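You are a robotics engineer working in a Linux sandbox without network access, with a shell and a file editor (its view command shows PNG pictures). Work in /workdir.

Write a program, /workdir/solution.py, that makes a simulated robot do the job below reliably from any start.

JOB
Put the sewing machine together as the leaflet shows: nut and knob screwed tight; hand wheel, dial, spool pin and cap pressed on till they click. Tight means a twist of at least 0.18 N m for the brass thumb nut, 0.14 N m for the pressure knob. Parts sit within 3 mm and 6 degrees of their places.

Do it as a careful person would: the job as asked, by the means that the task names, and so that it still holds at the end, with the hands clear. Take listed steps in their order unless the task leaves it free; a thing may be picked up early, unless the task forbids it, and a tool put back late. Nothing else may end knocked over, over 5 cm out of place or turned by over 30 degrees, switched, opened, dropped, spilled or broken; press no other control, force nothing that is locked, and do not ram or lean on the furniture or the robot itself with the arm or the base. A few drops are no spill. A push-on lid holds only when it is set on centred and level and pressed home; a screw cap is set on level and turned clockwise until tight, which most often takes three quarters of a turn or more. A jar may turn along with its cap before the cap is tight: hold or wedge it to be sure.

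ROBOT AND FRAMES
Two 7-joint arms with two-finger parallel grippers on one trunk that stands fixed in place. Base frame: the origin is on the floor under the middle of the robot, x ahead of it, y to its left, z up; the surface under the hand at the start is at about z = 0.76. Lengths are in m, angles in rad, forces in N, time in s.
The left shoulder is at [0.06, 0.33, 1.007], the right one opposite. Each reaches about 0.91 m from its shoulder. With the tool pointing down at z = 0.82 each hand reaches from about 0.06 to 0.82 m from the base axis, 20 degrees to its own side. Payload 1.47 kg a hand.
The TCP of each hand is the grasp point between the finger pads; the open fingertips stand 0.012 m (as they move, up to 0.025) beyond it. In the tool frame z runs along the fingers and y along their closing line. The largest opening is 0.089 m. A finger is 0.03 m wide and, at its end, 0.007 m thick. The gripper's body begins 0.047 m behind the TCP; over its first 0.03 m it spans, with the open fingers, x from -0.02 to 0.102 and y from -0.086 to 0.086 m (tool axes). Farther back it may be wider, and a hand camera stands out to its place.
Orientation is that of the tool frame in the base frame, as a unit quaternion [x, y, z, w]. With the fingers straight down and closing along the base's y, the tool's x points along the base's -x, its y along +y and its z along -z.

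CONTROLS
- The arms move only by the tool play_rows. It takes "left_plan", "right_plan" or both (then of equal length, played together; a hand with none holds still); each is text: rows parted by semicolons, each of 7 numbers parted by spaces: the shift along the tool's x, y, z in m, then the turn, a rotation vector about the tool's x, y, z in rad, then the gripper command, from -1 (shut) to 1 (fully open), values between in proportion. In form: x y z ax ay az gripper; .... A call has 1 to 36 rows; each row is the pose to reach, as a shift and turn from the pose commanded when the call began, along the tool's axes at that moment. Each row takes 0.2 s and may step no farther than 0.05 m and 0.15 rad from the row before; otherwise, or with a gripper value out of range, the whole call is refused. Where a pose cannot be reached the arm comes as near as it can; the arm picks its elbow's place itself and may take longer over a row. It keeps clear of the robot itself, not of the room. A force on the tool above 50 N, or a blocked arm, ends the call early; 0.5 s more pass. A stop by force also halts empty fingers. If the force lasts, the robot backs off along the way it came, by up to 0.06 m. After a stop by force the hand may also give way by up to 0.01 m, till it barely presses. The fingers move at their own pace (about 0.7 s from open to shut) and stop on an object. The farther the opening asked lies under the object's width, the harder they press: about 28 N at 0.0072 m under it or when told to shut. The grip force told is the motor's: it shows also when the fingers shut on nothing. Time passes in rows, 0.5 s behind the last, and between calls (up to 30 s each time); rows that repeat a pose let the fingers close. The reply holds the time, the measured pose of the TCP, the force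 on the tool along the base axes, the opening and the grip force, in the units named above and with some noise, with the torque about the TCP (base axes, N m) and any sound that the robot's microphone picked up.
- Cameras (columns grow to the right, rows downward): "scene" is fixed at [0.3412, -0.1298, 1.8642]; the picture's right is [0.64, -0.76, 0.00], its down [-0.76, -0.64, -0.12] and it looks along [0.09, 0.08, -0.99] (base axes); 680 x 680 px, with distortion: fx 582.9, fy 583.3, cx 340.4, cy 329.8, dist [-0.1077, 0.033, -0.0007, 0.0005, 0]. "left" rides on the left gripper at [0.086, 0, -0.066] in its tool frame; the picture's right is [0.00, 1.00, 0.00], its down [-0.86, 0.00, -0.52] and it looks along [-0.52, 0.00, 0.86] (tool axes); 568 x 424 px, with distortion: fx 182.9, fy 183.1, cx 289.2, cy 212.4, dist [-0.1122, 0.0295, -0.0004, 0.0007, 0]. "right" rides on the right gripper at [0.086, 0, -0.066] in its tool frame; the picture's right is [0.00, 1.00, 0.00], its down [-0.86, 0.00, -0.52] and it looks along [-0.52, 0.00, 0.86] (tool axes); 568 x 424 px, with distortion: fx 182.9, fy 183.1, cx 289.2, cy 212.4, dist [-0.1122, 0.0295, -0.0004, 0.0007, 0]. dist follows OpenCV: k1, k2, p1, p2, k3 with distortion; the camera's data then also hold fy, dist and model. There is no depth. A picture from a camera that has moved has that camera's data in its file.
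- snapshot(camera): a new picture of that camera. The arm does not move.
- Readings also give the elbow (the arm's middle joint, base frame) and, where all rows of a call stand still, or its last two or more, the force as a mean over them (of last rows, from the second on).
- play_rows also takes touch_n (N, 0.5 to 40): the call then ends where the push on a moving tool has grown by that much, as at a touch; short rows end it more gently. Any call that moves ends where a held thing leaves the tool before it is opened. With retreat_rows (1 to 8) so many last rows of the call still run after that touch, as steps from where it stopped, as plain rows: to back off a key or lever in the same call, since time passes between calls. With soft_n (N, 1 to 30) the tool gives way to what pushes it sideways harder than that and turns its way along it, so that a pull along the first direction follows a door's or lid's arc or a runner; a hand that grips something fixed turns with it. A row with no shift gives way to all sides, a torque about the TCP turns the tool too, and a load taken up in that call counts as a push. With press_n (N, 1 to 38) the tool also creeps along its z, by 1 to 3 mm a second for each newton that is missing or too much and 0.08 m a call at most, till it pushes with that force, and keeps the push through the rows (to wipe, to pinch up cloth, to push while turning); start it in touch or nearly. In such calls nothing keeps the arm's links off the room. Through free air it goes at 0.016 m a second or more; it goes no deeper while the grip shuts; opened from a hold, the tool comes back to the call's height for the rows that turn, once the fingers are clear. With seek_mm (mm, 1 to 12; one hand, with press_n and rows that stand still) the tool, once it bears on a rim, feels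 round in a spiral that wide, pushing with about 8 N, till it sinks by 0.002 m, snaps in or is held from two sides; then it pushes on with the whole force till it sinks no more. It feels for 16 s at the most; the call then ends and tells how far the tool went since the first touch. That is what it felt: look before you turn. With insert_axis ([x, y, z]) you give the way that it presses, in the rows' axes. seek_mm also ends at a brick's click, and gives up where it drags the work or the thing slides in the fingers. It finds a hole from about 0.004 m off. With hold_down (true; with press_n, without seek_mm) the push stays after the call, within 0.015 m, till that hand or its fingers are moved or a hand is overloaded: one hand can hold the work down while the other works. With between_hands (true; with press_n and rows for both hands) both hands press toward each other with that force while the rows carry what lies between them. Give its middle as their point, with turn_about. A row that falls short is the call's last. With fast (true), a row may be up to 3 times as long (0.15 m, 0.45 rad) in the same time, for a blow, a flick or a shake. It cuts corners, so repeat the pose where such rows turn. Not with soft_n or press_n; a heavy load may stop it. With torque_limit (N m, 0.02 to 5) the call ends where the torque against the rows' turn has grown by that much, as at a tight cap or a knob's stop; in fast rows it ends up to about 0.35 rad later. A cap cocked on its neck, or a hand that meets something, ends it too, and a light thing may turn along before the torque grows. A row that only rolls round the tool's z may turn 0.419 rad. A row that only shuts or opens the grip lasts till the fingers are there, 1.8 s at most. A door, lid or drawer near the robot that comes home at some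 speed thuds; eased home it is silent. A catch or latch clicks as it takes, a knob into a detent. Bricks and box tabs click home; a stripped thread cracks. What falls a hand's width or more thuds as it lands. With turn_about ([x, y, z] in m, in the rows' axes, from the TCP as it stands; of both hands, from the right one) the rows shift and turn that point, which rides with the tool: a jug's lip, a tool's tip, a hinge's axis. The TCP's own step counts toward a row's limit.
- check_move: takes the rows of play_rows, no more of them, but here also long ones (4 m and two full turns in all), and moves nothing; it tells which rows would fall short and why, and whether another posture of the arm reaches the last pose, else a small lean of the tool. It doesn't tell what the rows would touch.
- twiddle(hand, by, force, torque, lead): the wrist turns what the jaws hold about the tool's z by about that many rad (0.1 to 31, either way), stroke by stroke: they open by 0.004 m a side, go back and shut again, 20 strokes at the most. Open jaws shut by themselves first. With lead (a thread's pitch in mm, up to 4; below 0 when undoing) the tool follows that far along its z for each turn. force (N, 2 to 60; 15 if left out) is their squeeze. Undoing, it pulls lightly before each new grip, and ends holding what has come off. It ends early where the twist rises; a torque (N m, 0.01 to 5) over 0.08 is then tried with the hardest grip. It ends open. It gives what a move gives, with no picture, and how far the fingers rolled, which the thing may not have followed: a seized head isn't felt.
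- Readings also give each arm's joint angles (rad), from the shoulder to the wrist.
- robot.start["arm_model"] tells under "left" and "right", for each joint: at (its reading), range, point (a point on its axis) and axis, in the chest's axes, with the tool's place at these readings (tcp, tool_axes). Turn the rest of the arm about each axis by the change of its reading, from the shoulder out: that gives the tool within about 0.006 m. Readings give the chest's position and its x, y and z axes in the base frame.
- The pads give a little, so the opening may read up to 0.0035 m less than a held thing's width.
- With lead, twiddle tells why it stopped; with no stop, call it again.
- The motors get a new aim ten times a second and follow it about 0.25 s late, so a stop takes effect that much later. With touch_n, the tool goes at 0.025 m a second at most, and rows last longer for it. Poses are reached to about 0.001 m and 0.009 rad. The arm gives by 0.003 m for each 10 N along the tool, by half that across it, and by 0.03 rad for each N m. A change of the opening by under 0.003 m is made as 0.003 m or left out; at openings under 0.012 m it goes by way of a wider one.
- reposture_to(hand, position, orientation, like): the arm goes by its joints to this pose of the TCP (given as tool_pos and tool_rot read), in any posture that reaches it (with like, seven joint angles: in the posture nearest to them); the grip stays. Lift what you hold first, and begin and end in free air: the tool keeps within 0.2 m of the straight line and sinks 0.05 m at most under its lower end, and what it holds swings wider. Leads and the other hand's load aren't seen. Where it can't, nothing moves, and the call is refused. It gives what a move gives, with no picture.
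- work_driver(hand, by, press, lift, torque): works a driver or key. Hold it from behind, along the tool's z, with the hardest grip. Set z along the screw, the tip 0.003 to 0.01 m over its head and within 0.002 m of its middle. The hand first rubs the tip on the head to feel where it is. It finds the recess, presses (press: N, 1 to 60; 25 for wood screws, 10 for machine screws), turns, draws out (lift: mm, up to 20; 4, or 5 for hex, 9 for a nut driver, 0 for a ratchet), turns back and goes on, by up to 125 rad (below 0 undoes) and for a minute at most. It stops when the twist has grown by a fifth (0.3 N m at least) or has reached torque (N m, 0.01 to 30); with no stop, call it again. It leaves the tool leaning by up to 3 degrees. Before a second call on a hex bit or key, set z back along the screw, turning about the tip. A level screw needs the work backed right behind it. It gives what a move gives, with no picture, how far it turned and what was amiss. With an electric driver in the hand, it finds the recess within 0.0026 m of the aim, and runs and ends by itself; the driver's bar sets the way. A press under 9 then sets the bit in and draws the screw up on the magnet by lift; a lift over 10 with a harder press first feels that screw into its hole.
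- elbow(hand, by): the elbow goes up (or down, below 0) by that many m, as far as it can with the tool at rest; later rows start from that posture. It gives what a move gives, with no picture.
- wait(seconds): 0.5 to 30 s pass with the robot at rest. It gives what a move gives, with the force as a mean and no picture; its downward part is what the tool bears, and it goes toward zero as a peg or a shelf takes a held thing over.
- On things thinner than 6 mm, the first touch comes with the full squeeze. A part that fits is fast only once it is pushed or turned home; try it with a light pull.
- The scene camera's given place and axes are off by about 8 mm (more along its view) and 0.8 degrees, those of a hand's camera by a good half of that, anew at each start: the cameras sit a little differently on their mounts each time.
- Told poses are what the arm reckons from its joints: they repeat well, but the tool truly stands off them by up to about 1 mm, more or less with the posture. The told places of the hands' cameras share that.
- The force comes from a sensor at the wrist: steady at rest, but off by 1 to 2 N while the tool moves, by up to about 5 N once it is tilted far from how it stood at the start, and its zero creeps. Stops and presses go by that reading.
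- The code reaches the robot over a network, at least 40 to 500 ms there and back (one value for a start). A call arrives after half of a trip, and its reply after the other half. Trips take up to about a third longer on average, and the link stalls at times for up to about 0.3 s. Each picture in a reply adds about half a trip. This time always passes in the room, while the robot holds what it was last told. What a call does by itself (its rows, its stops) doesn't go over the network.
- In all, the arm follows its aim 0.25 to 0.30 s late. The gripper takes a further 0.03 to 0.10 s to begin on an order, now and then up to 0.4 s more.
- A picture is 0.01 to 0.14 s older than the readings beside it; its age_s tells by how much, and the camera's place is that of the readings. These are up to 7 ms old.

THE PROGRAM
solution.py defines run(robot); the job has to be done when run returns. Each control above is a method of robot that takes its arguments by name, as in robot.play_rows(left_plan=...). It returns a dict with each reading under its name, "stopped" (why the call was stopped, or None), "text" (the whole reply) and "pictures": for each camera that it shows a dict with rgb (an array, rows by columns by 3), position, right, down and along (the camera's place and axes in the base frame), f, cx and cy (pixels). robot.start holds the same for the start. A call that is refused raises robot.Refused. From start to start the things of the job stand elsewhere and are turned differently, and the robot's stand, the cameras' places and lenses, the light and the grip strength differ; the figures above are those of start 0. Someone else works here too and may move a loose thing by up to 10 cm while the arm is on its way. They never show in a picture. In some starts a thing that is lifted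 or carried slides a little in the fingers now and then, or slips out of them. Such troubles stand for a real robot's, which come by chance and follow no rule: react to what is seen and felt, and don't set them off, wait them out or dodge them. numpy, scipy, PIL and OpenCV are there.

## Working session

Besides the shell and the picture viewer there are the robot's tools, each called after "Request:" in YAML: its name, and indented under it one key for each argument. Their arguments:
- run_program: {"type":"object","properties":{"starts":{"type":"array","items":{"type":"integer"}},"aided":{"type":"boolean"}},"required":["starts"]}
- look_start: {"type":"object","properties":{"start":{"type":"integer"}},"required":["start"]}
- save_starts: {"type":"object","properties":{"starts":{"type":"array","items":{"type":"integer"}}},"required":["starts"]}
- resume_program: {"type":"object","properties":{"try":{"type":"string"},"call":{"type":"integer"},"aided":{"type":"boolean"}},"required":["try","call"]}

Start 0 reads:
t: 0.0
left_tool_pos: [0.4603, 0.0504, 1.0]
left_tool_rot: [0.0, 1.0, 0.0, 0.0]
left_force: [0.0, 0.0, 0.0]
left_torque: [0.0, 0.0, 0.0]
left_grip_width: 0.0887
left_grasp_force: 0.0
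left_joint angles: [0.503, 0.042, 0.11, 1.897, -0.005, 1.203, -2.527]
left_elbow: [0.114, 0.294, 1.2979]
right_tool_pos: [0.4319, -0.3817, 1.0718]
right_tool_rot: [0.0, 1.0, 0.0, 0.0]
right_force: [0.0, 0.0, 0.0]
right_torque: [0.0, 0.0, 0.0]
right_grip_width: 0.0887
right_grasp_force: 0.2
right_joint angles: [-1.059, -0.499, 0.714, 2.077, 0.321, 1.461, 2.697]
right_elbow: [0.038, -0.221, 1.2832]
chest position: [0.0, 0.0001, 1.0071]
chest axes: [[1.0, -0.0002, 0.0], [0.0002, 1.0, 0.0], [0.0, 0.0, 1.0]]
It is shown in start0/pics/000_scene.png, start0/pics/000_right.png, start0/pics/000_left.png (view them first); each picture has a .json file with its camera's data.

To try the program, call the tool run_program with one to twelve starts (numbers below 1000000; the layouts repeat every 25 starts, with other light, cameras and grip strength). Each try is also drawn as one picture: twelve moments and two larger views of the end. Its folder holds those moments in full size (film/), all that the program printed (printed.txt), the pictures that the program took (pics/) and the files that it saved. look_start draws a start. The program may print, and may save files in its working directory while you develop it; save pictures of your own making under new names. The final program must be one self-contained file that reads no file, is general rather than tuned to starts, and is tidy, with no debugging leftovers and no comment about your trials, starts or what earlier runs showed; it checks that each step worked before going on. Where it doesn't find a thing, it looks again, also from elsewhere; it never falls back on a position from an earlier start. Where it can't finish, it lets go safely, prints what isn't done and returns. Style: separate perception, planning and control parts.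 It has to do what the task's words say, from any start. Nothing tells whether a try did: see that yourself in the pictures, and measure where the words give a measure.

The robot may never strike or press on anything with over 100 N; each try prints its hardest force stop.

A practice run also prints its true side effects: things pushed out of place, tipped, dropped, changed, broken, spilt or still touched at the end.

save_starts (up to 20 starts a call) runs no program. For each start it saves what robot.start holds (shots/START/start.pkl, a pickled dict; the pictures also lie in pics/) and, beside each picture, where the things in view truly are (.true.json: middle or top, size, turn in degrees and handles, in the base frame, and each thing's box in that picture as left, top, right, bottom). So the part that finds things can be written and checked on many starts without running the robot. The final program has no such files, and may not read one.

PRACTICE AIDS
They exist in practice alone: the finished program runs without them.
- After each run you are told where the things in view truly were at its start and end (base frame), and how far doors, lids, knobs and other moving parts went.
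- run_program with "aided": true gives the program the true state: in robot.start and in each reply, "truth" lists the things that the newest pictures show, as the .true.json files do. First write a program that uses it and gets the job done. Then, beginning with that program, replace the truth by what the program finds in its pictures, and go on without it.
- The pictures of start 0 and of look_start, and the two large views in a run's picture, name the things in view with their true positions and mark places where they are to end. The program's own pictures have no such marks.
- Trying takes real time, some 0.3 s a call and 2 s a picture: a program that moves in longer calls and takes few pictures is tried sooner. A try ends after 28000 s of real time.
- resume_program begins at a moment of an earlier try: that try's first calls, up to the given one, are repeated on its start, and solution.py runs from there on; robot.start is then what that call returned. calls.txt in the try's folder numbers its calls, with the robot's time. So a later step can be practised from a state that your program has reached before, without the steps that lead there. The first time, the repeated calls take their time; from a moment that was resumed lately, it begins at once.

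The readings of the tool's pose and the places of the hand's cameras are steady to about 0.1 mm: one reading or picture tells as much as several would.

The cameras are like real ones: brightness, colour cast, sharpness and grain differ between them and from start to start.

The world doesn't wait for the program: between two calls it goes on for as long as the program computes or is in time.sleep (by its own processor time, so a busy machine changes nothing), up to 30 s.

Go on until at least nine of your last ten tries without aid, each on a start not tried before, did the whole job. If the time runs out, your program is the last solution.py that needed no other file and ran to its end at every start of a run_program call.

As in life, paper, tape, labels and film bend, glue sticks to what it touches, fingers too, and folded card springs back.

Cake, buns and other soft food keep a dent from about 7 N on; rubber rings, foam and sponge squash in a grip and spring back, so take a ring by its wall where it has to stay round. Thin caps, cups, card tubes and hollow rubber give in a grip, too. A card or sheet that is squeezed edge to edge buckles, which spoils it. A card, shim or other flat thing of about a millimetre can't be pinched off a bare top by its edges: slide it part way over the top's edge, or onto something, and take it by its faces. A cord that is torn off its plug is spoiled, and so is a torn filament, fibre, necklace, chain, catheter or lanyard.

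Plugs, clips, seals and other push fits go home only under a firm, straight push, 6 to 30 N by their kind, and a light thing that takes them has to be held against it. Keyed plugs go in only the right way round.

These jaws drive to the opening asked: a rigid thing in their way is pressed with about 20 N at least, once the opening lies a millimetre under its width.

```bash
cd /workdir; ls -laR . | head -60; cat start0/pics/*.json; nproc; free -g; python3 -V
```

```text
.:
total 16
drwxr-xr-x  4 agent agent 4096 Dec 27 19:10 .
drwxr-xr-x 22 root  root  4096 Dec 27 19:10 ..
drwxr-xr-x  2 agent agent 4096 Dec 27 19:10 pics
drwxr-xr-x  3 agent agent 4096 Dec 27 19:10 start0

./pics:
total 8
drwxr-xr-x 2 agent agent 4096 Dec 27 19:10 .
drwxr-xr-x 4 agent agent 4096 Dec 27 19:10 ..

./start0:
total 12
drwxr-xr-x 3 agent agent 4096 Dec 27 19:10 .
drwxr-xr-x 4 agent agent 4096 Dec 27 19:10 ..
drwxr-xr-x 2 agent agent 4096 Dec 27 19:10 pics

./start0/pics:
total 1292
drwxr-xr-x 2 agent agent   4096 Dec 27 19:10 .
drwxr-xr-x 3 agent agent   4096 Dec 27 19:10 ..
-rw-r--r-- 1 agent agent    271 Jan  1  1970 000_left.json
-rw-r--r-- 1 agent agent 341820 Jan  1  1970 000_left.png
-rw-r--r-- 1 agent agent    271 Jan  1  1970 000_right.json
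-rw-r--r-- 1 agent agent 348739 Jan  1  1970 000_right.png
-rw-r--r-- 1 agent agent    276 Jan  1  1970 000_scene.json
-rw-r--r-- 1 agent agent 603657 Jan  1  1970 000_scene.png
{"position": [0.3738, 0.052, 1.0663], "right": [-0.0, 1.0, 0.0002], "down": [0.8557, -0.0001, 0.5176], "along": [0.5176, 0.0003, -0.8557], "f": 182.9, "cx": 289.2, "cy": 212.4, "fy": 183.1, "dist": [-0.1122, 0.0295, -0.0004, 0.0007, 0], "model": "radial", "age_s": 0.048}{"position": [0.3452, -0.3817, 1.1388], "right": [0.0003, 1.0, 0.0003], "down": [0.856, -0.0005, 0.517], "along": [0.517, 0.0002, -0.856], "f": 182.9, "cx": 289.2, "cy": 212.4, "fy": 183.1, "dist": [-0.1122, 0.0295, -0.0004, 0.0007, 0], "model": "radial", "age_s": 0.039}{"position": [0.3412, -0.1298, 1.8642], "right": [0.6446, -0.7645, 0.0], "down": [-0.7593, -0.6402, -0.1165], "along": [0.089, 0.0751, -0.9932], "f": 582.9, "cx": 340.4, "cy": 329.8, "fy": 583.3, "dist": [-0.1077, 0.033, -0.0007, 0.0005, 0], "model": "radial", "age_s": 0.047}2
               total        used        free      shared  buff/cache   available
Mem:               3           0           3           0           0           3
Swap:              0           0           0
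Python 3.13.15
```

View /workdir/start0/pics/000_scene.png

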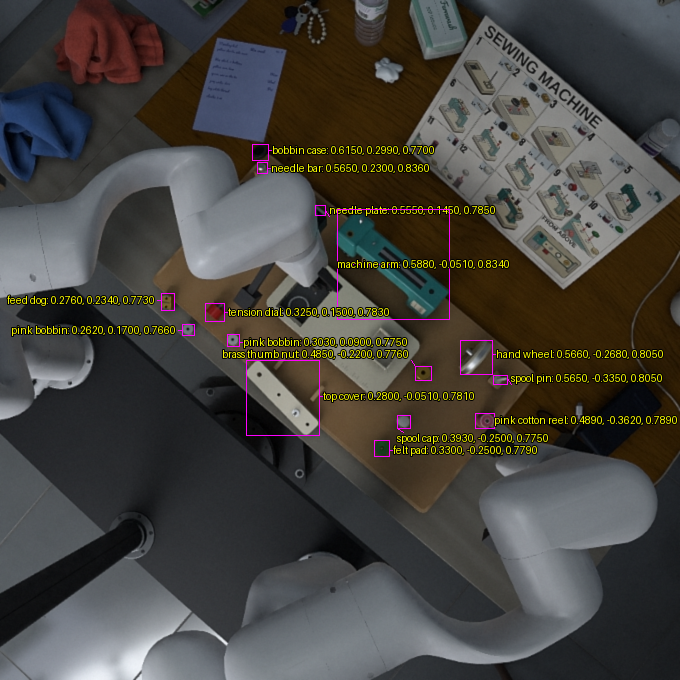

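View /workdir/start0/pics/000_right.png

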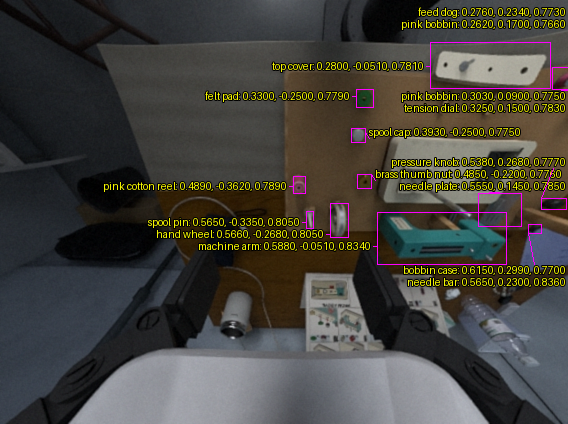

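View /workdir/start0/pics/000_left.png

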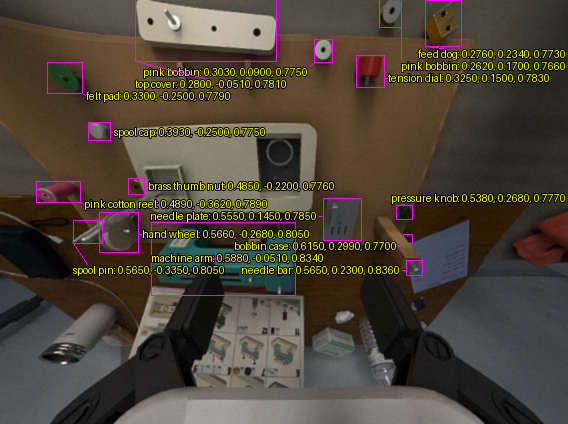

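Request:
save_starts:
  starts: [0,1,2,3,4,5,6,7,8,9,10,11]

```text
shots/0: start.pkl, pics/000_scene.true.json, pics/000_right.true.json, pics/000_left.true.json
shots/1: start.pkl, pics/000_scene.true.json, pics/000_right.true.json, pics/000_left.true.json
shots/2: start.pkl, pics/000_scene.true.json, pics/000_right.true.json, pics/000_left.true.json
shots/3: start.pkl, pics/000_scene.true.json, pics/000_right.true.json, pics/000_left.true.json
shots/4: start.pkl, pics/000_scene.true.json, pics/000_right.true.json, pics/000_left.true.json
shots/5: start.pkl, pics/000_scene.true.json, pics/000_right.true.json, pics/000_left.true.json
shots/6: start.pkl, pics/000_scene.true.json, pics/000_right.true.json, pics/000_left.true.json
shots/7: start.pkl, pics/000_scene.true.json, pics/000_right.true.json, pics/000_left.true.json
shots/8: start.pkl, pics/000_scene.true.json, pics/000_right.true.json, pics/000_left.true.json
shots/9: start.pkl, pics/000_scene.true.json, pics/000_right.true.json, pics/000_left.true.json
shots/10: start.pkl, pics/000_scene.true.json, pics/000_right.true.json, pics/000_left.true.json
shots/11: start.pkl, pics/000_scene.true.json, pics/000_right.true.json, pics/000_left.true.json
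```

```bash
cd /workdir; python3 -c "
from PIL import Image
im=Image.open('start0/pics/000_scene.png'); print(im.size)
c=im.crop((400,0,680,300)).resize((1400,1500),Image.LANCZOS).rotate(40,expand=False,resample=Image.BICUBIC); c.save('/tmp/leaf.png')
"; pip list 2>/dev/null
```

```text
(680, 680)
```

```bash
cd /workdir; ls -R shots/0; cat shots/0/pics/000_scene.true.json; echo; python3 -c "
import pickle
d=pickle.load(open('shots/0/start.pkl','rb'))
for k,v in d.items():
    if k=='pictures':
        for c,p in v.items(): print(c,{a:(b if a!='rgb' else b.shape) for a,b in p.items()})
    else: print(k,':',v)
"
```

```text
shots/0:
pics
start.pkl

shots/0/pics:
000_left.json
000_left.png
000_left.true.json
000_right.json
000_right.png
000_right.true.json
000_scene.json
000_scene.png
000_scene.true.json
{"time_s": 0.0, "things": [{"name": "feed dog", "centre": [0.276, 0.234, 0.773], "size": [0.028, 0.02, 0.015], "yaw": -146.0, "tilt": 22, "foot_top_z": [0.76, 0.787], "box": [161, 293, 174, 310]}, {"name": "bobbin case", "centre": [0.615, 0.299, 0.77], "size": [0.032, 0.032, 0.009], "yaw": -33.0, "tilt": 23, "foot_top_z": [0.757, 0.783], "box": [252, 144, 268, 160]}, {"name": "pink bobbin", "centre": [0.262, 0.17, 0.766], "size": [0.02, 0.019, 0.012], "yaw": 49.0, "tilt": 0, "foot_top_z": [0.76, 0.772], "box": [182, 324, 194, 335]}, {"name": "pink bobbin", "centre": [0.303, 0.09, 0.775], "size": [0.02, 0.019, 0.012], "yaw": 74.0, "tilt": 0, "foot_top_z": [0.769, 0.781], "box": [227, 334, 239, 346]}, {"name": "needle plate", "centre": [0.555, 0.145, 0.785], "size": [0.059, 0.092, 0.017], "yaw": -90.0, "tilt": 0, "foot_top_z": [0.777, 0.794], "box": [315, 205, 325, 215]}, {"name": "machine arm", "centre": [0.588, -0.051, 0.834], "size": [0.216, 0.059, 0.131], "yaw": -90.0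, "tilt": 0, "foot_top_z": [0.769, 0.9], "box": [337, 209, 449, 319]}, {"name": "top cover", "centre": [0.28, -0.051, 0.781], "size": [0.164, 0.038, 0.027], "yaw": 85.0, "tilt": 19, "foot_top_z": [0.76, 0.803], "box": [246, 360, 319, 435]}, {"name": "needle bar", "centre": [0.565, 0.23, 0.836], "size": [0.014, 0.014, 0.125], "yaw": -90.0, "tilt": 0, "foot_top_z": [0.773, 0.898], "box": [257, 162, 267, 173]}, {"name": "felt pad", "centre": [0.33, -0.25, 0.779], "size": [0.028, 0.027, 0.004], "yaw": -90.0, "tilt": 0, "foot_top_z": [0.777, 0.781], "box": [374, 440, 389, 456]}, {"name": "pink cotton reel", "centre": [0.489, -0.362, 0.789], "size": [0.025, 0.024, 0.04], "yaw": -170.0, "tilt": 0, "foot_top_z": [0.769, 0.809], "box": [475, 413, 494, 428]}, {"name": "brass thumb nut", "centre": [0.485, -0.22, 0.776], "size": [0.027, 0.026, 0.014], "yaw": -109.0, "tilt": 0, "foot_top_z": [0.769, 0.783], "box": [415, 366, 431, 380]}, {"name": "pressure knob", "centre": [0.538, 0.268, 0.777], "size": [0.025, 0.024, 0.017], "yaw": -36.0, "tilt": 0, "foot_top_z": [0.769, 0.786]}, {"name": "hand wheel", "centre": [0.566, -0.268, 0.805], "size": [0.072, 0.072, 0.031], "yaw": -180.0, "tilt": 90, "foot_top_z": [0.768, 0.842], "box": [460, 340, 492, 374]}, {"name": "tension dial", "centre": [0.325, 0.15, 0.783], "size": [0.028, 0.028, 0.03], "yaw": -90.0, "tilt": 90, "foot_top_z": [0.769, 0.797], "box": [205, 303, 224, 321]}, {"name": "spool pin", "centre": [0.565, -0.335, 0.805], "size": [0.016, 0.016, 0.065], "yaw": -90.0, "tilt": 0, "foot_top_z": [0.773, 0.838], "box": [493, 375, 507, 384]}, {"name": "spool cap", "centre": [0.393, -0.25, 0.775], "size": [0.024, 0.024, 0.012], "yaw": -90.0, "tilt": 0, "foot_top_z": [0.769, 0.781], "box": [397, 415, 410, 428]}]}
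stopped : None
text : t: 0.0
left_tool_pos: [0.4603, 0.0504, 1.0]
left_tool_rot: [0.0, 1.0, 0.0, 0.0]
left_force: [0.0, 0.0, 0.0]
left_torque: [0.0, 0.0, 0.0]
left_grip_width: 0.0887
left_grasp_force: 0.0
left_joint angles: [0.503, 0.042, 0.11, 1.897, -0.005, 1.203, -2.527]
left_elbow: [0.114, 0.294, 1.2979]
right_tool_pos: [0.4319, -0.3817, 1.0718]
right_tool_rot: [0.0, 1.0, 0.0, 0.0]
right_force: [0.0, 0.0, 0.0]
right_torque: [0.0, 0.0, 0.0]
right_grip_width: 0.0887
right_grasp_force: 0.2
right_joint angles: [-1.059, -0.499, 0.714, 2.077, 0.321, 1.461, 2.697]
right_elbow: [0.038, -0.221, 1.2832]
chest position: [0.0, 0.0001, 1.0071]
chest axes: [[1.0, -0.0002, 0.0], [0.0002, 1.0, 0.0], [0.0, 0.0, 1.0]]
t : 0.0
left_tool_pos : [0.4603, 0.0504, 1.0]
left_tool_rot : [0.0, 1.0, 0.0, 0.0]
left_force : [0.0, 0.0, 0.0]
left_torque : [0.0, 0.0, 0.0]
left_grip_width : 0.0887
left_grasp_force : 0.0
left_joint angles : [0.503, 0.042, 0.11, 1.897, -0.005, 1.203, -2.527]
left_elbow : [0.114, 0.294, 1.2979]
right_tool_pos : [0.4319, -0.3817, 1.0718]
right_tool_rot : [0.0, 1.0, 0.0, 0.0]
right_force : [0.0, 0.0, 0.0]
right_torque : [0.0, 0.0, 0.0]
right_grip_width : 0.0887
right_grasp_force : 0.2
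right_joint angles : [-1.059, -0.499, 0.714, 2.077, 0.321, 1.461, 2.697]
right_elbow : [0.038, -0.221, 1.2832]
chest position : [0.0, 0.0001, 1.0071]
chest axes : [[1.0, -0.0002, 0.0], [0.0002, 1.0, 0.0], [0.0, 0.0, 1.0]]
scene {'position': array([ 0.3412, -0.1298,  1.8642]), 'right': array([ 0.6446, -0.7645,  0.    ]), 'down': array([-0.7593, -0.6402, -0.1165]), 'along': array([ 0.089 ,  0.0751, -0.9932]), 'f': 582.9, 'cx': 340.4, 'cy': 329.8, 'fy': 583.3, 'dist': array([-0.1077,  0.033 , -0.0007,  0.0005,  0.    ]), 'model': 'radial', 'age_s': 0.047, 'rgb': (680, 680, 3)}
right {'position': array([ 0.3452, -0.3817,  1.1388]), 'right': array([3.e-04, 1.e+00, 3.e-04]), 'down': array([ 8.56e-01, -5.00e-04,  5.17e-01]), 'along': array([ 5.17e-01,  2.00e-04, -8.56e-01]), 'f': 182.9, 'cx': 289.2, 'cy': 212.4, 'fy': 183.1, 'dist': array([-0.1122,  0.0295, -0.0004,  0.0007,  0.    ]), 'model': 'radial', 'age_s': 0.039, 'rgb': (424, 568, 3)}
left {'position': array([0.3738, 0.052 , 1.0663]), 'right': array([-0.e+00,  1.e+00,  2.e-04]), 'down': array([ 8.557e-01, -1.000e-04,  5.176e-01]), 'along': array([ 5.176e-01,  3.000e-04, -8.557e-01]), 'f': 182.9, 'cx': 289.2, 'cy': 212.4, 'fy': 183.1, 'dist': array([-0.1122,  0.0295, -0.0004,  0.0007,  0.    ]), 'model': 'radial', 'age_s': 0.048, 'rgb': (424, 568, 3)}
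arm_model : {'left': {'at': [0.50196, 0.04171, 0.11013, 1.89717, -0.00524, 1.20236, -2.52759], 'range': [[-3.05433, 3.05433], [-2.02458, 2.05949], [-3.05433, 3.05433], [-0.05236, 3.15905], [-3.05433, 3.05433], [-1.65806, 3.10669], [-3.05433, 3.05433]], 'point': [[0.06, 0.33, 0.0], [0.06, 0.33, 0.0], [0.0707, 0.3241, 0.2927], [0.1137, 0.294, 0.2906], [0.3979, 0.0942, 0.2397], [0.3979, 0.0942, 0.2397], [0.4601, 0.0504, 0.1428]], 'axis': [[0.0, 0.0, -1.0], [0.4811, 0.8767, 0.0], [-0.0366, 0.0201, -0.9991], [0.5744, 0.8186, -0.0046], [-0.7629, 0.5373, 0.3596], [0.5759, 0.8175, 0.0003], [-0.0007, 0.0002, 1.0]], 'slides': [False, False, False, False, False, False, False], 'tcp': [0.4602, 0.0504, -0.007], 'tool_axes': [[-1.0, -0.0002, -0.0007], [-0.0002, 1.0, -0.0002], [0.0007, -0.0002, -1.0]]}, 'right': {'at': [-1.05924, -0.49986, 0.71419, 2.07781, 0.32132, 1.46136, 2.69653], 'range': [[-3.05433, 3.05433], [-2.02458, 2.05949], [-3.05433, 3.05433], [-0.05236, 3.15905], [-3.05433, 3.05433], [-1.65806, 3.10669], [-3.05433, 3.05433]], 'point': [[0.06, -0.33, 0.0], [0.06, -0.33, 0.0], [-0.0087, -0.2076, 0.2572], [0.0383, -0.2211, 0.2762], [0.3633, -0.3491, 0.3117], [0.3633, -0.3491, 0.3117], [0.4319, -0.3818, 0.2147]], 'axis': [[0.0, 0.0, 1.0], [0.872, 0.4896, 0.0], [-0.2346, 0.4179, 0.8777], [0.3775, 0.8712, -0.3139], [0.897, -0.4282, -0.1096], [0.4307, 0.9025, 0.0], [-0.0002, 0.0001, -1.0]], 'slides': [False, False, False, False, False, False, False], 'tcp': [0.4319, -0.3818, 0.0649], 'tool_axes': [[-1.0, 0.0003, 0.0002], [0.0003, 1.0, 0.0001], [-0.0002, 0.0001, -1.0]]}}
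```

View /tmp/leaf.png

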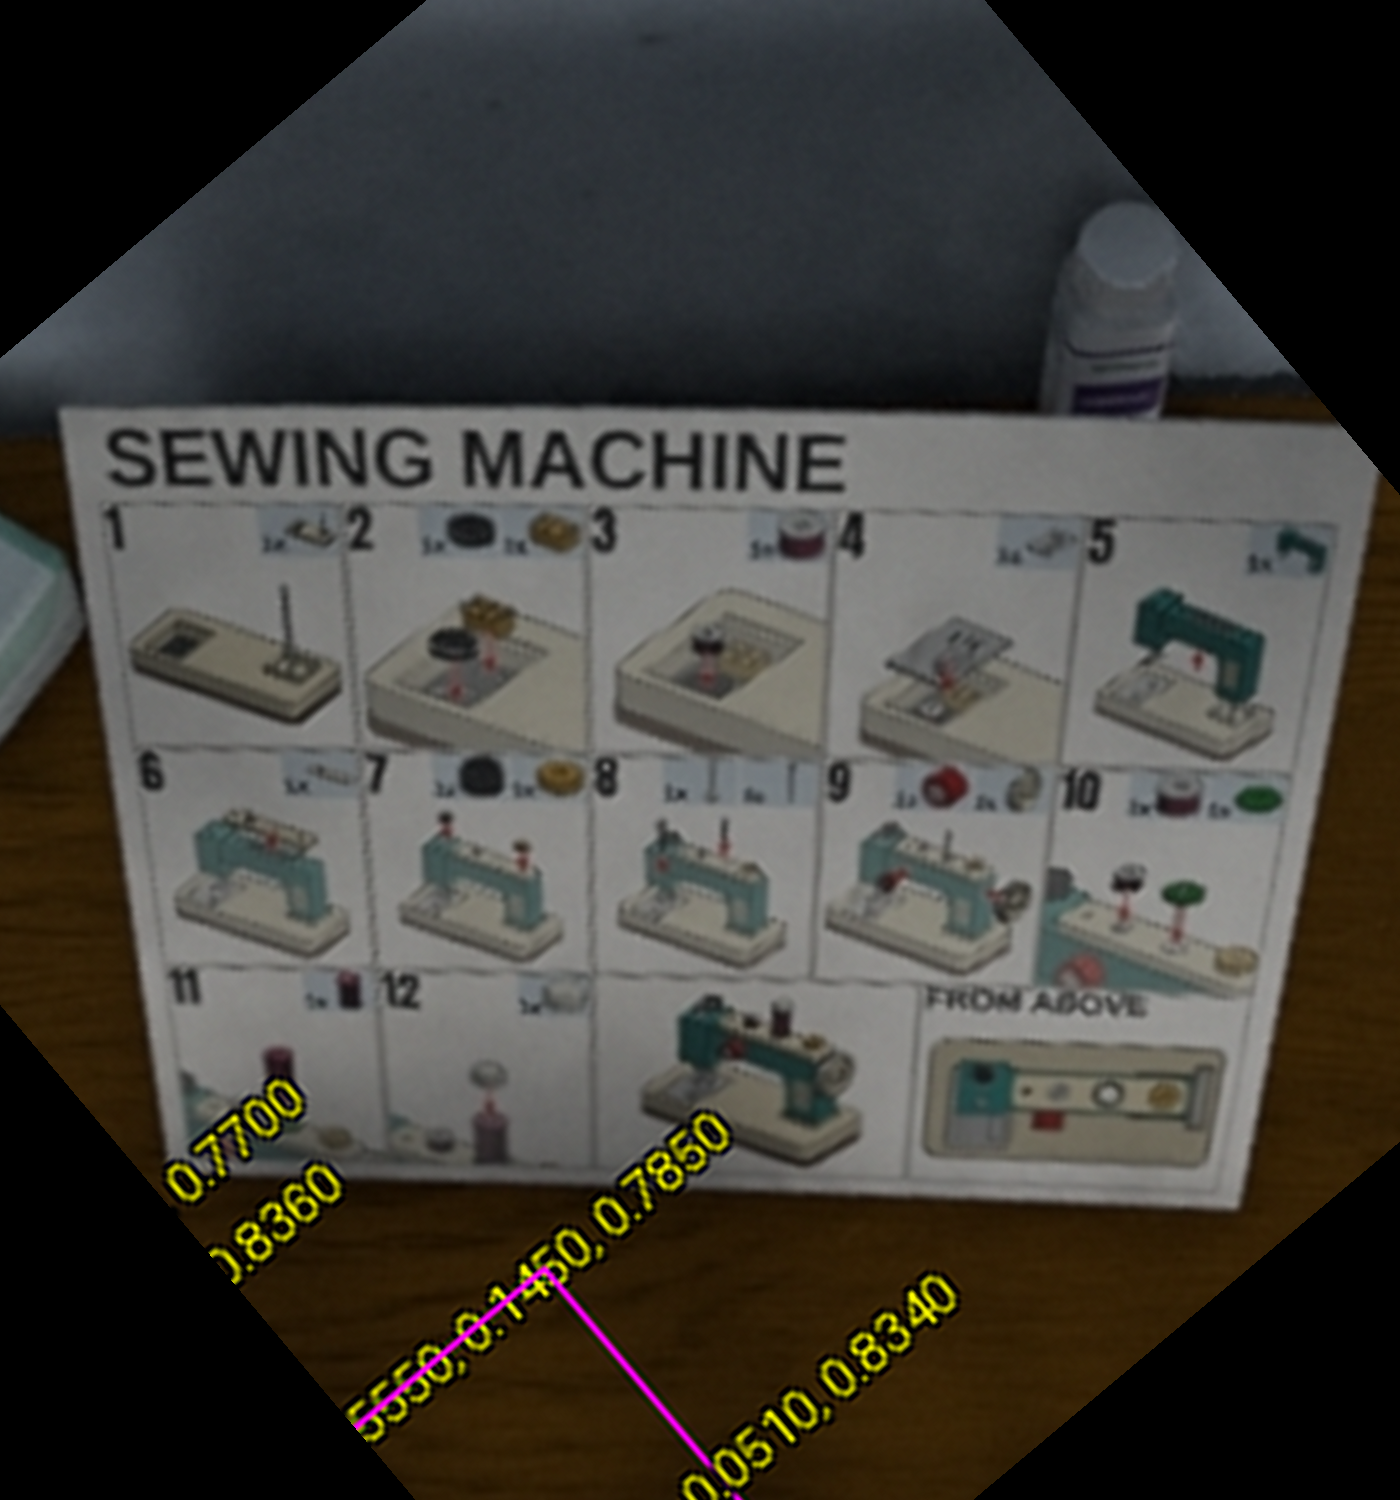

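Request:
save_starts:
  starts: [12,13,14,15,16,17,18,19,20,21,22,23,24]

```text
shots/12: start.pkl, pics/000_scene.true.json, pics/000_right.true.json, pics/000_left.true.json
shots/13: start.pkl, pics/000_scene.true.json, pics/000_right.true.json, pics/000_left.true.json
shots/14: start.pkl, pics/000_scene.true.json, pics/000_right.true.json, pics/000_left.true.json
shots/15: start.pkl, pics/000_scene.true.json, pics/000_right.true.json, pics/000_left.true.json
shots/16: start.pkl, pics/000_scene.true.json, pics/000_right.true.json, pics/000_left.true.json
shots/17: start.pkl, pics/000_scene.true.json, pics/000_right.true.json, pics/000_left.true.json
shots/18: start.pkl, pics/000_scene.true.json, pics/000_right.true.json, pics/000_left.true.json
shots/19: start.pkl, pics/000_scene.true.json, pics/000_right.true.json, pics/000_left.true.json
shots/20: start.pkl, pics/000_scene.true.json, pics/000_right.true.json, pics/000_left.true.json
shots/21: start.pkl, pics/000_scene.true.json, pics/000_right.true.json, pics/000_left.true.json
shots/22: start.pkl, pics/000_scene.true.json, pics/000_right.true.json, pics/000_left.true.json
shots/23: start.pkl, pics/000_scene.true.json, pics/000_right.true.json, pics/000_left.true.json
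shots/24: start.pkl, pics/000_scene.true.json, pics/000_right.true.json, pics/000_left.true.json
```

```bash
cd /workdir; python3 -c "
import json,pickle,numpy as np
from collections import defaultdict
D=defaultdict(list)
for s in range(25):
    seen={}
    for c in ['scene','left','right']:
        for t in json.load(open(f'shots/{s}/pics/000_{c}.true.json'))['things']:
            seen[(t['name'],tuple(t['centre']))]=t
    for k,t in seen.items(): D[k[0]].append((s,t))
for n,L in D.items():
    print('==',n)
    for s,t in L: print(s,t['centre'],t['size'],t['yaw'],t['tilt'],t['foot_top_z'],{k:v for k,v in t.items() if k not in('name','centre','size','yaw','tilt','foot_top_z','box')} or '')
" > /tmp/all.txt; wc /tmp/all.txt; head -220 /tmp/all.txt
```

```text
  415  4447 28240 /tmp/all.txt
== feed dog
0 [0.276, 0.234, 0.773] [0.028, 0.02, 0.015] -146.0 22 [0.76, 0.787] 
1 [0.433, 0.292, 0.777] [0.028, 0.02, 0.015] -78.0 0 [0.769, 0.784] 
2 [0.819, 0.285, 0.768] [0.028, 0.02, 0.015] 115.0 0 [0.76, 0.775] 
3 [0.451, 0.24, 0.777] [0.028, 0.02, 0.015] -90.0 0 [0.769, 0.784] 
4 [0.631, 0.287, 0.777] [0.028, 0.02, 0.015] 100.0 0 [0.769, 0.784] 
5 [0.417, 0.201, 0.777] [0.028, 0.02, 0.015] 108.0 0 [0.769, 0.784] 
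6 [0.501, 0.207, 0.777] [0.028, 0.02, 0.015] -22.0 0 [0.769, 0.784] 
7 [0.429, 0.122, 0.777] [0.028, 0.02, 0.015] -62.0 0 [0.769, 0.784] 
8 [0.581, 0.472, 0.768] [0.028, 0.02, 0.015] 165.0 0 [0.76, 0.775] 
9 [0.456, 0.354, 0.777] [0.028, 0.02, 0.015] -77.0 0 [0.769, 0.784] 
10 [0.363, 0.115, 0.768] [0.028, 0.02, 0.015] -63.0 0 [0.76, 0.775] 
11 [0.522, 0.125, 0.777] [0.028, 0.02, 0.015] 127.0 0 [0.769, 0.784] 
12 [0.377, 0.122, 0.774] [0.028, 0.02, 0.015] 41.0 24 [0.76, 0.788] 
13 [0.617, 0.428, 0.777] [0.028, 0.02, 0.015] -5.0 0 [0.769, 0.784] 
14 [0.635, 0.46, 0.77] [0.028, 0.02, 0.015] -178.0 90 [0.76, 0.78] 
15 [0.606, 0.44, 0.768] [0.028, 0.02, 0.015] -88.0 0 [0.76, 0.775] 
16 [0.411, 0.281, 0.768] [0.028, 0.02, 0.015] -23.0 0 [0.76, 0.775] 
17 [0.488, 0.319, 0.777] [0.028, 0.02, 0.015] 73.0 0 [0.769, 0.784] 
18 [0.584, 0.398, 0.774] [0.028, 0.02, 0.015] 115.0 24 [0.76, 0.788] 
19 [0.65, 0.247, 0.774] [0.028, 0.02, 0.015] 127.0 24 [0.76, 0.788] 
20 [0.663, 0.331, 0.777] [0.028, 0.02, 0.015] -70.0 0 [0.769, 0.784] 
21 [0.639, 0.424, 0.772] [0.028, 0.02, 0.015] -18.0 18 [0.76, 0.785] 
22 [0.418, 0.187, 0.777] [0.028, 0.02, 0.015] 102.0 0 [0.769, 0.784] 
23 [0.589, 0.219, 0.777] [0.028, 0.02, 0.015] 118.0 0 [0.769, 0.784] 
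24 [0.585, 0.256, 0.777] [0.028, 0.02, 0.015] 165.0 0 [0.769, 0.784] 
== bobbin case
0 [0.615, 0.299, 0.77] [0.032, 0.032, 0.009] -33.0 23 [0.757, 0.783] 
1 [0.268, 0.33, 0.764] [0.032, 0.032, 0.009] -172.0 0 [0.76, 0.769] 
2 [0.543, 0.066, 0.773] [0.032, 0.032, 0.009] 170.0 0 [0.769, 0.778] 
3 [0.474, 0.191, 0.773] [0.032, 0.032, 0.009] -100.0 0 [0.769, 0.778] 
4 [0.476, 0.142, 0.773] [0.032, 0.032, 0.009] -11.0 0 [0.769, 0.778] 
5 [0.364, 0.253, 0.764] [0.032, 0.032, 0.009] 77.0 0 [0.76, 0.769] 
6 [0.362, 0.183, 0.764] [0.032, 0.032, 0.009] 170.0 0 [0.76, 0.769] 
7 [0.726, 0.271, 0.764] [0.032, 0.032, 0.009] 42.0 0 [0.76, 0.769] 
8 [0.403, 0.37, 0.773] [0.032, 0.032, 0.009] 77.0 0 [0.769, 0.778] 
9 [0.328, 0.207, 0.77] [0.032, 0.032, 0.009] 0.0 26 [0.759, 0.782] 
10 [0.415, 0.252, 0.773] [0.032, 0.032, 0.009] -137.0 0 [0.769, 0.778] 
11 [0.344, 0.222, 0.773] [0.032, 0.032, 0.009] 68.0 0 [0.769, 0.778] 
12 [0.389, 0.258, 0.773] [0.032, 0.032, 0.009] 6.0 0 [0.769, 0.778] 
13 [0.412, 0.254, 0.773] [0.032, 0.032, 0.009] -104.0 0 [0.769, 0.778] 
14 [0.704, 0.504, 0.765] [0.032, 0.032, 0.009] -158.0 1 [0.76, 0.769] 
15 [0.394, 0.232, 0.773] [0.032, 0.032, 0.009] 79.0 0 [0.769, 0.778] 
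16 [0.491, 0.373, 0.773] [0.032, 0.032, 0.009] 29.0 0 [0.769, 0.778] 
17 [0.645, 0.399, 0.77] [0.032, 0.032, 0.009] 25.0 24 [0.757, 0.783] 
18 [0.655, 0.393, 0.773] [0.032, 0.032, 0.009] 51.0 39 [0.755, 0.79] 
19 [0.504, 0.167, 0.773] [0.032, 0.032, 0.009] 178.0 0 [0.769, 0.778] 
20 [0.443, 0.25, 0.773] [0.032, 0.032, 0.009] -90.0 0 [0.769, 0.778] 
21 [0.393, 0.3, 0.773] [0.032, 0.032, 0.009] -90.0 0 [0.769, 0.778] 
22 [0.515, 0.203, 0.773] [0.032, 0.032, 0.009] -179.0 0 [0.769, 0.778] 
23 [0.391, 0.154, 0.773] [0.032, 0.032, 0.009] 86.0 0 [0.769, 0.778] 
24 [0.674, 0.347, 0.77] [0.032, 0.032, 0.009] -56.0 26 [0.757, 0.784] 
== pink bobbin
0 [0.262, 0.17, 0.766] [0.02, 0.019, 0.012] 49.0 0 [0.76, 0.772] 
0 [0.303, 0.09, 0.775] [0.02, 0.019, 0.012] 74.0 0 [0.769, 0.781] 
1 [0.522, 0.475, 0.766] [0.02, 0.019, 0.012] -83.0 0 [0.76, 0.772] 
1 [0.274, 0.229, 0.77] [0.02, 0.019, 0.012] -95.0 90 [0.757, 0.782] 
2 [0.81, 0.229, 0.766] [0.02, 0.019, 0.012] 70.0 0 [0.76, 0.772] 
2 [0.437, 0.175, 0.775] [0.02, 0.019, 0.012] 47.0 0 [0.769, 0.781] 
3 [0.383, 0.172, 0.775] [0.02, 0.019, 0.012] 97.0 0 [0.769, 0.781] 
3 [0.608, 0.401, 0.766] [0.02, 0.019, 0.012] 104.0 1 [0.76, 0.772] 
4 [0.327, 0.281, 0.771] [0.02, 0.019, 0.012] -118.0 38 [0.757, 0.784] 
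4 [0.328, 0.151, 0.771] [0.02, 0.019, 0.012] -27.0 41 [0.758, 0.784] 
5 [0.662, 0.461, 0.766] [0.02, 0.019, 0.012] -132.0 0 [0.76, 0.772] 
5 [0.409, 0.115, 0.775] [0.02, 0.019, 0.012] -173.0 0 [0.769, 0.781] 
6 [0.434, 0.193, 0.775] [0.02, 0.019, 0.012] 176.0 0 [0.769, 0.781] 
6 [0.519, 0.164, 0.775] [0.02, 0.019, 0.012] 166.0 0 [0.769, 0.781] 
7 [0.578, 0.247, 0.775] [0.02, 0.019, 0.012] 42.0 0 [0.769, 0.781] 
7 [0.302, 0.15, 0.766] [0.02, 0.019, 0.012] -28.0 0 [0.76, 0.772] 
8 [0.354, 0.242, 0.775] [0.02, 0.019, 0.012] -63.0 0 [0.769, 0.781] 
8 [0.31, 0.341, 0.766] [0.02, 0.019, 0.012] 54.0 0 [0.76, 0.772] 
9 [0.69, 0.475, 0.766] [0.02, 0.019, 0.012] 31.0 0 [0.76, 0.772] 
9 [0.59, 0.447, 0.771] [0.02, 0.019, 0.012] 71.0 41 [0.758, 0.783] 
10 [0.674, 0.322, 0.775] [0.02, 0.019, 0.012] 42.0 0 [0.769, 0.781] 
10 [0.382, 0.35, 0.766] [0.02, 0.019, 0.012] 159.0 0 [0.76, 0.772] 
11 [0.578, 0.249, 0.775] [0.02, 0.019, 0.012] -32.0 0 [0.769, 0.781] 
11 [0.371, 0.072, 0.775] [0.02, 0.019, 0.012] 78.0 0 [0.769, 0.781] 
12 [0.36, 0.075, 0.766] [0.02, 0.019, 0.012] 135.0 0 [0.76, 0.772] 
12 [0.709, 0.314, 0.775] [0.02, 0.019, 0.012] 62.0 0 [0.769, 0.781] 
13 [0.418, 0.35, 0.775] [0.02, 0.019, 0.012] 65.0 0 [0.769, 0.781] 
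13 [0.359, 0.275, 0.766] [0.02, 0.019, 0.012] -14.0 0 [0.76, 0.772] 
14 [0.378, 0.281, 0.771] [0.02, 0.019, 0.012] 159.0 38 [0.758, 0.783] 
14 [0.374, 0.415, 0.766] [0.02, 0.019, 0.012] 10.0 0 [0.76, 0.772] 
15 [0.622, 0.345, 0.775] [0.02, 0.019, 0.012] -128.0 0 [0.769, 0.781] 
15 [0.311, 0.168, 0.775] [0.02, 0.019, 0.012] -44.0 0 [0.769, 0.781] 
16 [0.737, 0.523, 0.766] [0.02, 0.019, 0.012] 174.0 0 [0.76, 0.772] 
16 [0.427, 0.385, 0.771] [0.02, 0.019, 0.012] -127.0 35 [0.758, 0.783] 
17 [0.593, 0.364, 0.775] [0.02, 0.019, 0.012] 166.0 0 [0.769, 0.781] 
17 [0.612, 0.467, 0.766] [0.02, 0.019, 0.012] -31.0 0 [0.76, 0.772] 
18 [0.319, 0.125, 0.77] [0.02, 0.019, 0.012] -91.0 90 [0.757, 0.782] 
18 [0.469, 0.268, 0.775] [0.02, 0.019, 0.012] 175.0 0 [0.769, 0.781] 
19 [0.447, 0.172, 0.775] [0.02, 0.019, 0.012] 77.0 0 [0.769, 0.781] 
19 [0.37, 0.14, 0.766] [0.02, 0.019, 0.012] 53.0 0 [0.76, 0.772] 
20 [0.308, 0.269, 0.766] [0.02, 0.019, 0.012] -161.0 0 [0.76, 0.772] 
20 [0.536, 0.263, 0.775] [0.02, 0.019, 0.012] 87.0 0 [0.769, 0.781] 
21 [0.552, 0.448, 0.771] [0.02, 0.019, 0.012] -55.0 35 [0.758, 0.783] 
21 [0.287, 0.252, 0.775] [0.02, 0.019, 0.012] -85.0 0 [0.769, 0.781] 
22 [0.312, 0.217, 0.766] [0.02, 0.019, 0.012] -86.0 0 [0.76, 0.772] 
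22 [0.653, 0.301, 0.766] [0.02, 0.019, 0.012] 2.0 0 [0.76, 0.772] 
23 [0.622, 0.442, 0.766] [0.02, 0.019, 0.012] -173.0 0 [0.76, 0.772] 
23 [0.373, 0.202, 0.766] [0.02, 0.019, 0.012] 33.0 0 [0.76, 0.772] 
24 [0.534, 0.266, 0.775] [0.02, 0.019, 0.012] 54.0 0 [0.769, 0.781] 
24 [0.358, 0.119, 0.766] [0.02, 0.019, 0.012] 69.0 0 [0.76, 0.772] 
== needle plate
0 [0.555, 0.145, 0.785] [0.059, 0.092, 0.017] -90.0 0 [0.777, 0.794] 
1 [0.666, 0.36, 0.773] [0.059, 0.092, 0.017] 78.0 6 [0.76, 0.787] 
2 [0.705, 0.095, 0.785] [0.059, 0.092, 0.017] -90.0 0 [0.777, 0.794] 
3 [0.555, 0.195, 0.785] [0.059, 0.092, 0.017] -90.0 0 [0.777, 0.794] 
4 [0.605, 0.145, 0.785] [0.059, 0.092, 0.017] -90.0 0 [0.777, 0.794] 
5 [0.655, 0.245, 0.785] [0.059, 0.092, 0.017] -90.0 0 [0.777, 0.794] 
6 [0.655, 0.145, 0.785] [0.059, 0.092, 0.017] -90.0 0 [0.777, 0.794] 
7 [0.605, 0.145, 0.785] [0.059, 0.092, 0.017] -90.0 0 [0.777, 0.794] 
8 [0.605, 0.295, 0.785] [0.059, 0.092, 0.017] -90.0 0 [0.777, 0.794] 
9 [0.605, 0.295, 0.785] [0.059, 0.092, 0.017] -90.0 0 [0.777, 0.794] 
10 [0.655, 0.195, 0.785] [0.059, 0.092, 0.017] -90.0 0 [0.777, 0.794] 
11 [0.605, 0.145, 0.785] [0.059, 0.092, 0.017] -90.0 0 [0.777, 0.794] 
12 [0.655, 0.195, 0.785] [0.059, 0.092, 0.017] -90.0 0 [0.777, 0.794] 
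13 [0.655, 0.295, 0.785] [0.059, 0.092, 0.017] -90.0 0 [0.777, 0.794] 
14 [0.753, 0.365, 0.774] [0.059, 0.092, 0.017] 21.0 7 [0.76, 0.788] 
15 [0.555, 0.245, 0.785] [0.059, 0.092, 0.017] -90.0 0 [0.777, 0.794] 
16 [0.705, 0.295, 0.785] [0.059, 0.092, 0.017] -90.0 0 [0.777, 0.794] 
17 [0.605, 0.245, 0.785] [0.059, 0.092, 0.017] -90.0 0 [0.777, 0.794] 
18 [0.605, 0.245, 0.785] [0.059, 0.092, 0.017] -90.0 0 [0.777, 0.794] 
19 [0.655, 0.095, 0.785] [0.059, 0.092, 0.017] -90.0 0 [0.777, 0.794] 
20 [0.605, 0.245, 0.785] [0.059, 0.092, 0.017] -90.0 0 [0.777, 0.794] 
21 [0.555, 0.295, 0.785] [0.059, 0.092, 0.017] -90.0 0 [0.777, 0.794] 
22 [0.605, 0.145, 0.785] [0.059, 0.092, 0.017] -90.0 0 [0.777, 0.794] 
23 [0.765, 0.267, 0.768] [0.059, 0.092, 0.017] 6.0 0 [0.76, 0.777] 
24 [0.655, 0.195, 0.785] [0.059, 0.092, 0.017] -90.0 0 [0.777, 0.794] 
== machine arm
0 [0.588, -0.051, 0.834] [0.216, 0.059, 0.131] -90.0 0 [0.769, 0.9] 
1 [0.588, 0.099, 0.834] [0.216, 0.059, 0.131] -90.0 0 [0.769, 0.9] 
2 [0.738, -0.101, 0.834] [0.216, 0.059, 0.131] -90.0 0 [0.769, 0.9] 
3 [0.588, -0.001, 0.834] [0.216, 0.059, 0.131] -90.0 0 [0.769, 0.9] 
4 [0.638, -0.051, 0.834] [0.216, 0.059, 0.131] -90.0 0 [0.769, 0.9] 
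5 [0.689, 0.049, 0.834] [0.216, 0.059, 0.131] -90.0 0 [0.769, 0.9] 
6 [0.688, -0.051, 0.834] [0.216, 0.059, 0.131] -90.0 0 [0.769, 0.9] 
7 [0.638, -0.051, 0.834] [0.216, 0.059, 0.131] -90.0 0 [0.769, 0.9] 
8 [0.639, 0.099, 0.834] [0.216, 0.059, 0.131] -90.0 0 [0.769, 0.9] 
9 [0.639, 0.099, 0.834] [0.216, 0.059, 0.131] -90.0 0 [0.769, 0.9] 
10 [0.688, -0.001, 0.834] [0.216, 0.059, 0.131] -90.0 0 [0.769, 0.9] 
11 [0.638, -0.051, 0.834] [0.216, 0.059, 0.131] -90.0 0 [0.769, 0.9] 
12 [0.688, -0.001, 0.834] [0.216, 0.059, 0.131] -90.0 0 [0.769, 0.9] 
13 [0.689, 0.099, 0.834] [0.216, 0.059, 0.131] -90.0 0 [0.769, 0.9] 
14 [0.689, 0.099, 0.834] [0.216, 0.059, 0.131] -90.0 0 [0.769, 0.9] 
15 [0.588, 0.049, 0.834] [0.216, 0.059, 0.131] -90.0 0 [0.769, 0.9] 
16 [0.739, 0.099, 0.834] [0.216, 0.059, 0.131] -90.0 0 [0.769, 0.9] 
17 [0.639, 0.049, 0.834] [0.216, 0.059, 0.131] -90.0 0 [0.769, 0.9] 
18 [0.638, 0.049, 0.834] [0.216, 0.059, 0.131] -90.0 0 [0.769, 0.9] 
19 [0.688, -0.101, 0.834] [0.216, 0.059, 0.131] -90.0 0 [0.769, 0.9] 
20 [0.639, 0.049, 0.834] [0.216, 0.059, 0.131] -90.0 0 [0.769, 0.9] 
21 [0.589, 0.099, 0.834] [0.216, 0.059, 0.131] -90.0 0 [0.769, 0.9] 
22 [0.638, -0.051, 0.834] [0.216, 0.059, 0.131] -90.0 0 [0.769, 0.9] 
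23 [0.688, -0.001, 0.834] [0.216, 0.059, 0.131] -90.0 0 [0.769, 0.9] 
24 [0.688, -0.001, 0.834] [0.216, 0.059, 0.131] -90.0 0 [0.769, 0.9] 
== top cover
0 [0.28, -0.051, 0.781] [0.164, 0.038, 0.027] 85.0 19 [0.76, 0.803] 
1 [0.33, 0.102, 0.79] [0.164, 0.038, 0.027] -90.0 0 [0.777, 0.804] 
2 [0.427, -0.066, 0.781] [0.164, 0.038, 0.027] -85.0 17 [0.76, 0.801] 
3 [0.33, 0.002, 0.79] [0.164, 0.038, 0.027] -90.0 0 [0.777, 0.804] 
4 [0.38, -0.048, 0.79] [0.164, 0.038, 0.027] -90.0 0 [0.777, 0.804] 
5 [0.405, -0.045, 0.788] [0.164, 0.038, 0.027] 89.0 4 [0.769, 0.806] 
6 [0.43, -0.048, 0.79] [0.164, 0.038, 0.027] -90.0 0 [0.777, 0.804] 
7 [0.331, -0.219, 0.782] [0.164, 0.038, 0.027] -76.0 13 [0.76, 0.804] 
8 [0.38, 0.102, 0.79] [0.164, 0.038, 0.027] -90.0 0 [0.777, 0.804] 
9 [0.38, 0.102, 0.79] [0.164, 0.038, 0.027] -90.0 0 [0.777, 0.804] 
10 [0.43, 0.002, 0.79] [0.164, 0.038, 0.027] -90.0 0 [0.777, 0.804] 
11 [0.38, -0.048, 0.79] [0.164, 0.038, 0.027] -90.0 0 [0.777, 0.804] 
12 [0.409, -0.067, 0.788] [0.164, 0.038, 0.027] -76.0 20 [0.769, 0.808] 
13 [0.431, 0.137, 0.79] [0.164, 0.038, 0.027] -91.0 0 [0.777, 0.804] 
14 [0.434, 0.048, 0.79] [0.164, 0.038, 0.027] -78.0 5 [0.769, 0.812] 
15 [0.325, 0.02, 0.79] [0.164, 0.038, 0.027] 95.0 0 [0.777, 0.804] 
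16 [0.463, 0.09, 0.79] [0.164, 0.038, 0.027] -100.0 0 [0.777, 0.804] 
17 [0.38, 0.052, 0.79] [0.164, 0.038, 0.027] -90.0 0 [0.777, 0.804] 
18 [0.325, 0.022, 0.78] [0.164, 0.038, 0.027] -93.0 18 [0.76, 0.8] 
19 [0.43, -0.098, 0.79] [0.164, 0.038, 0.027] -90.0 0 [0.777, 0.804] 
20 [0.38, 0.052, 0.79] [0.164, 0.038, 0.027] -90.0 0 [0.777, 0.804] 
21 [0.33, 0.102, 0.79] [0.164, 0.038, 0.027] -90.0 0 [0.777, 0.804] 
22 [0.327, -0.198, 0.781] [0.164, 0.038, 0.027] 96.0 16 [0.76, 0.801] 
23 [0.43, 0.002, 0.79] [0.164, 0.038, 0.027] -90.0 0 [0.777, 0.804] 
24 [0.43, 0.002, 0.79] [0.164, 0.038, 0.027] -90.0 0 [0.777, 0.804] 
== needle bar
0 [0.565, 0.23, 0.836] [0.014, 0.014, 0.125] -90.0 0 [0.773, 0.898] 
1 [0.565, 0.38, 0.836] [0.014, 0.014, 0.125] -90.0 0 [0.773, 0.898] 
2 [0.715, 0.18, 0.836] [0.014, 0.014, 0.125] -90.0 0 [0.773, 0.898] 
3 [0.565, 0.28, 0.836] [0.014, 0.014, 0.125] -90.0 0 [0.773, 0.898] 
4 [0.615, 0.23, 0.836] [0.014, 0.014, 0.125] -90.0 0 [0.773, 0.898] 
5 [0.665, 0.33, 0.836] [0.014, 0.014, 0.125] -90.0 0 [0.773, 0.898] 
6 [0.665, 0.23, 0.836] [0.014, 0.014, 0.125] -90.0 0 [0.773, 0.898] 
7 [0.615, 0.23, 0.836] [0.014, 0.014, 0.125] -90.0 0 [0.773, 0.898] 
8 [0.615, 0.38, 0.836] [0.014, 0.014, 0.125] -90.0 0 [0.773, 0.898] 
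9 [0.615, 0.38, 0.836] [0.014, 0.014, 0.125] -90.0 0 [0.773, 0.898] 
10 [0.665, 0.28, 0.836] [0.014, 0.014, 0.125] -90.0 0 [0.773, 0.898] 
11 [0.615, 0.23, 0.836] [0.014, 0.014, 0.125] -90.0 0 [0.773, 0.898] 
12 [0.665, 0.28, 0.836] [0.014, 0.014, 0.125] -90.0 0 [0.773, 0.898] 
13 [0.665, 0.38, 0.836] [0.014, 0.014, 0.125] -90.0 0 [0.773, 0.898] 
14 [0.665, 0.38, 0.836] [0.014, 0.014, 0.125] -90.0 0 [0.773, 0.898] 
15 [0.565, 0.33, 0.836] [0.014, 0.014, 0.125] -90.0 0 [0.773, 0.898] 
16 [0.715, 0.38, 0.836] [0.014, 0.014, 0.125] -90.0 0 [0.773, 0.898] 
17 [0.615, 0.33, 0.836] [0.014, 0.014, 0.125] -90.0 0 [0.773, 0.898] 
18 [0.615, 0.33, 0.836] [0.014, 0.014, 0.125] -90.0 0 [0.773, 0.898] 
19 [0.665, 0.18, 0.836] [0.014, 0.014, 0.125] -90.0 0 [0.773, 0.898] 
20 [0.615, 0.33, 0.836] [0.014, 0.014, 0.125] -90.0 0 [0.773, 0.898] 
21 [0.565, 0.38, 0.836] [0.014, 0.014, 0.125] -90.0 0 [0.773, 0.898] 
22 [0.615, 0.23, 0.836] [0.014, 0.014, 0.125] -90.0 0 [0.773, 0.898] 
23 [0.665, 0.28, 0.836] [0.014, 0.014, 0.125] -90.0 0 [0.773, 0.898] 
24 [0.665, 0.28, 0.836] [0.014, 0.014, 0.125] -90.0 0 [0.773, 0.898] 
== felt pad
0 [0.33, -0.25, 0.779] [0.028, 0.027, 0.004] -90.0 0 [0.777, 0.781] 
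1 [0.33, -0.1, 0.779] [0.028, 0.027, 0.004] -90.0 0 [0.777, 0.781] 
2 [0.48, -0.3, 0.779] [0.028, 0.027, 0.004] -90.0 0 [0.777, 0.781] 
3 [0.33, -0.2, 0.779] [0.028, 0.027, 0.004] -90.0 0 [0.777, 0.781] 
4 [0.38, -0.25, 0.779] [0.028, 0.027, 0.004] -90.0 0 [0.777, 0.781] 
5 [0.43, -0.15, 0.779] [0.028, 0.027, 0.004] -90.0 0 [0.777, 0.781] 
6 [0.43, -0.25, 0.779] [0.028, 0.027, 0.004] -90.0 0 [0.777, 0.781] 
7 [0.38, -0.25, 0.779] [0.028, 0.027, 0.004] -90.0 0 [0.777, 0.781] 
8 [0.38, -0.1, 0.779] [0.028, 0.027, 0.004] -90.0 0 [0.777, 0.781] 
9 [0.38, -0.1, 0.779] [0.028, 0.027, 0.004] -90.0 0 [0.777, 0.781] 
10 [0.43, -0.2, 0.779] [0.028, 0.027, 0.004] -90.0 0 [0.777, 0.781] 
11 [0.38, -0.25, 0.779] [0.028, 0.027, 0.004] -90.0 0 [0.777, 0.781] 
```

```bash
cd /workdir; python3 -c "
from PIL import Image
for k in range(2):
    W=Image.new('RGB',(680*3,680*2))
    for i in range(6):
        W.paste(Image.open(f'shots/{k*6+i}/pics/000_scene.png'),((i%3)*680,(i//3)*680))
    W.save(f'/tmp/m{k}.png')
"
```

```text
(no output)
```

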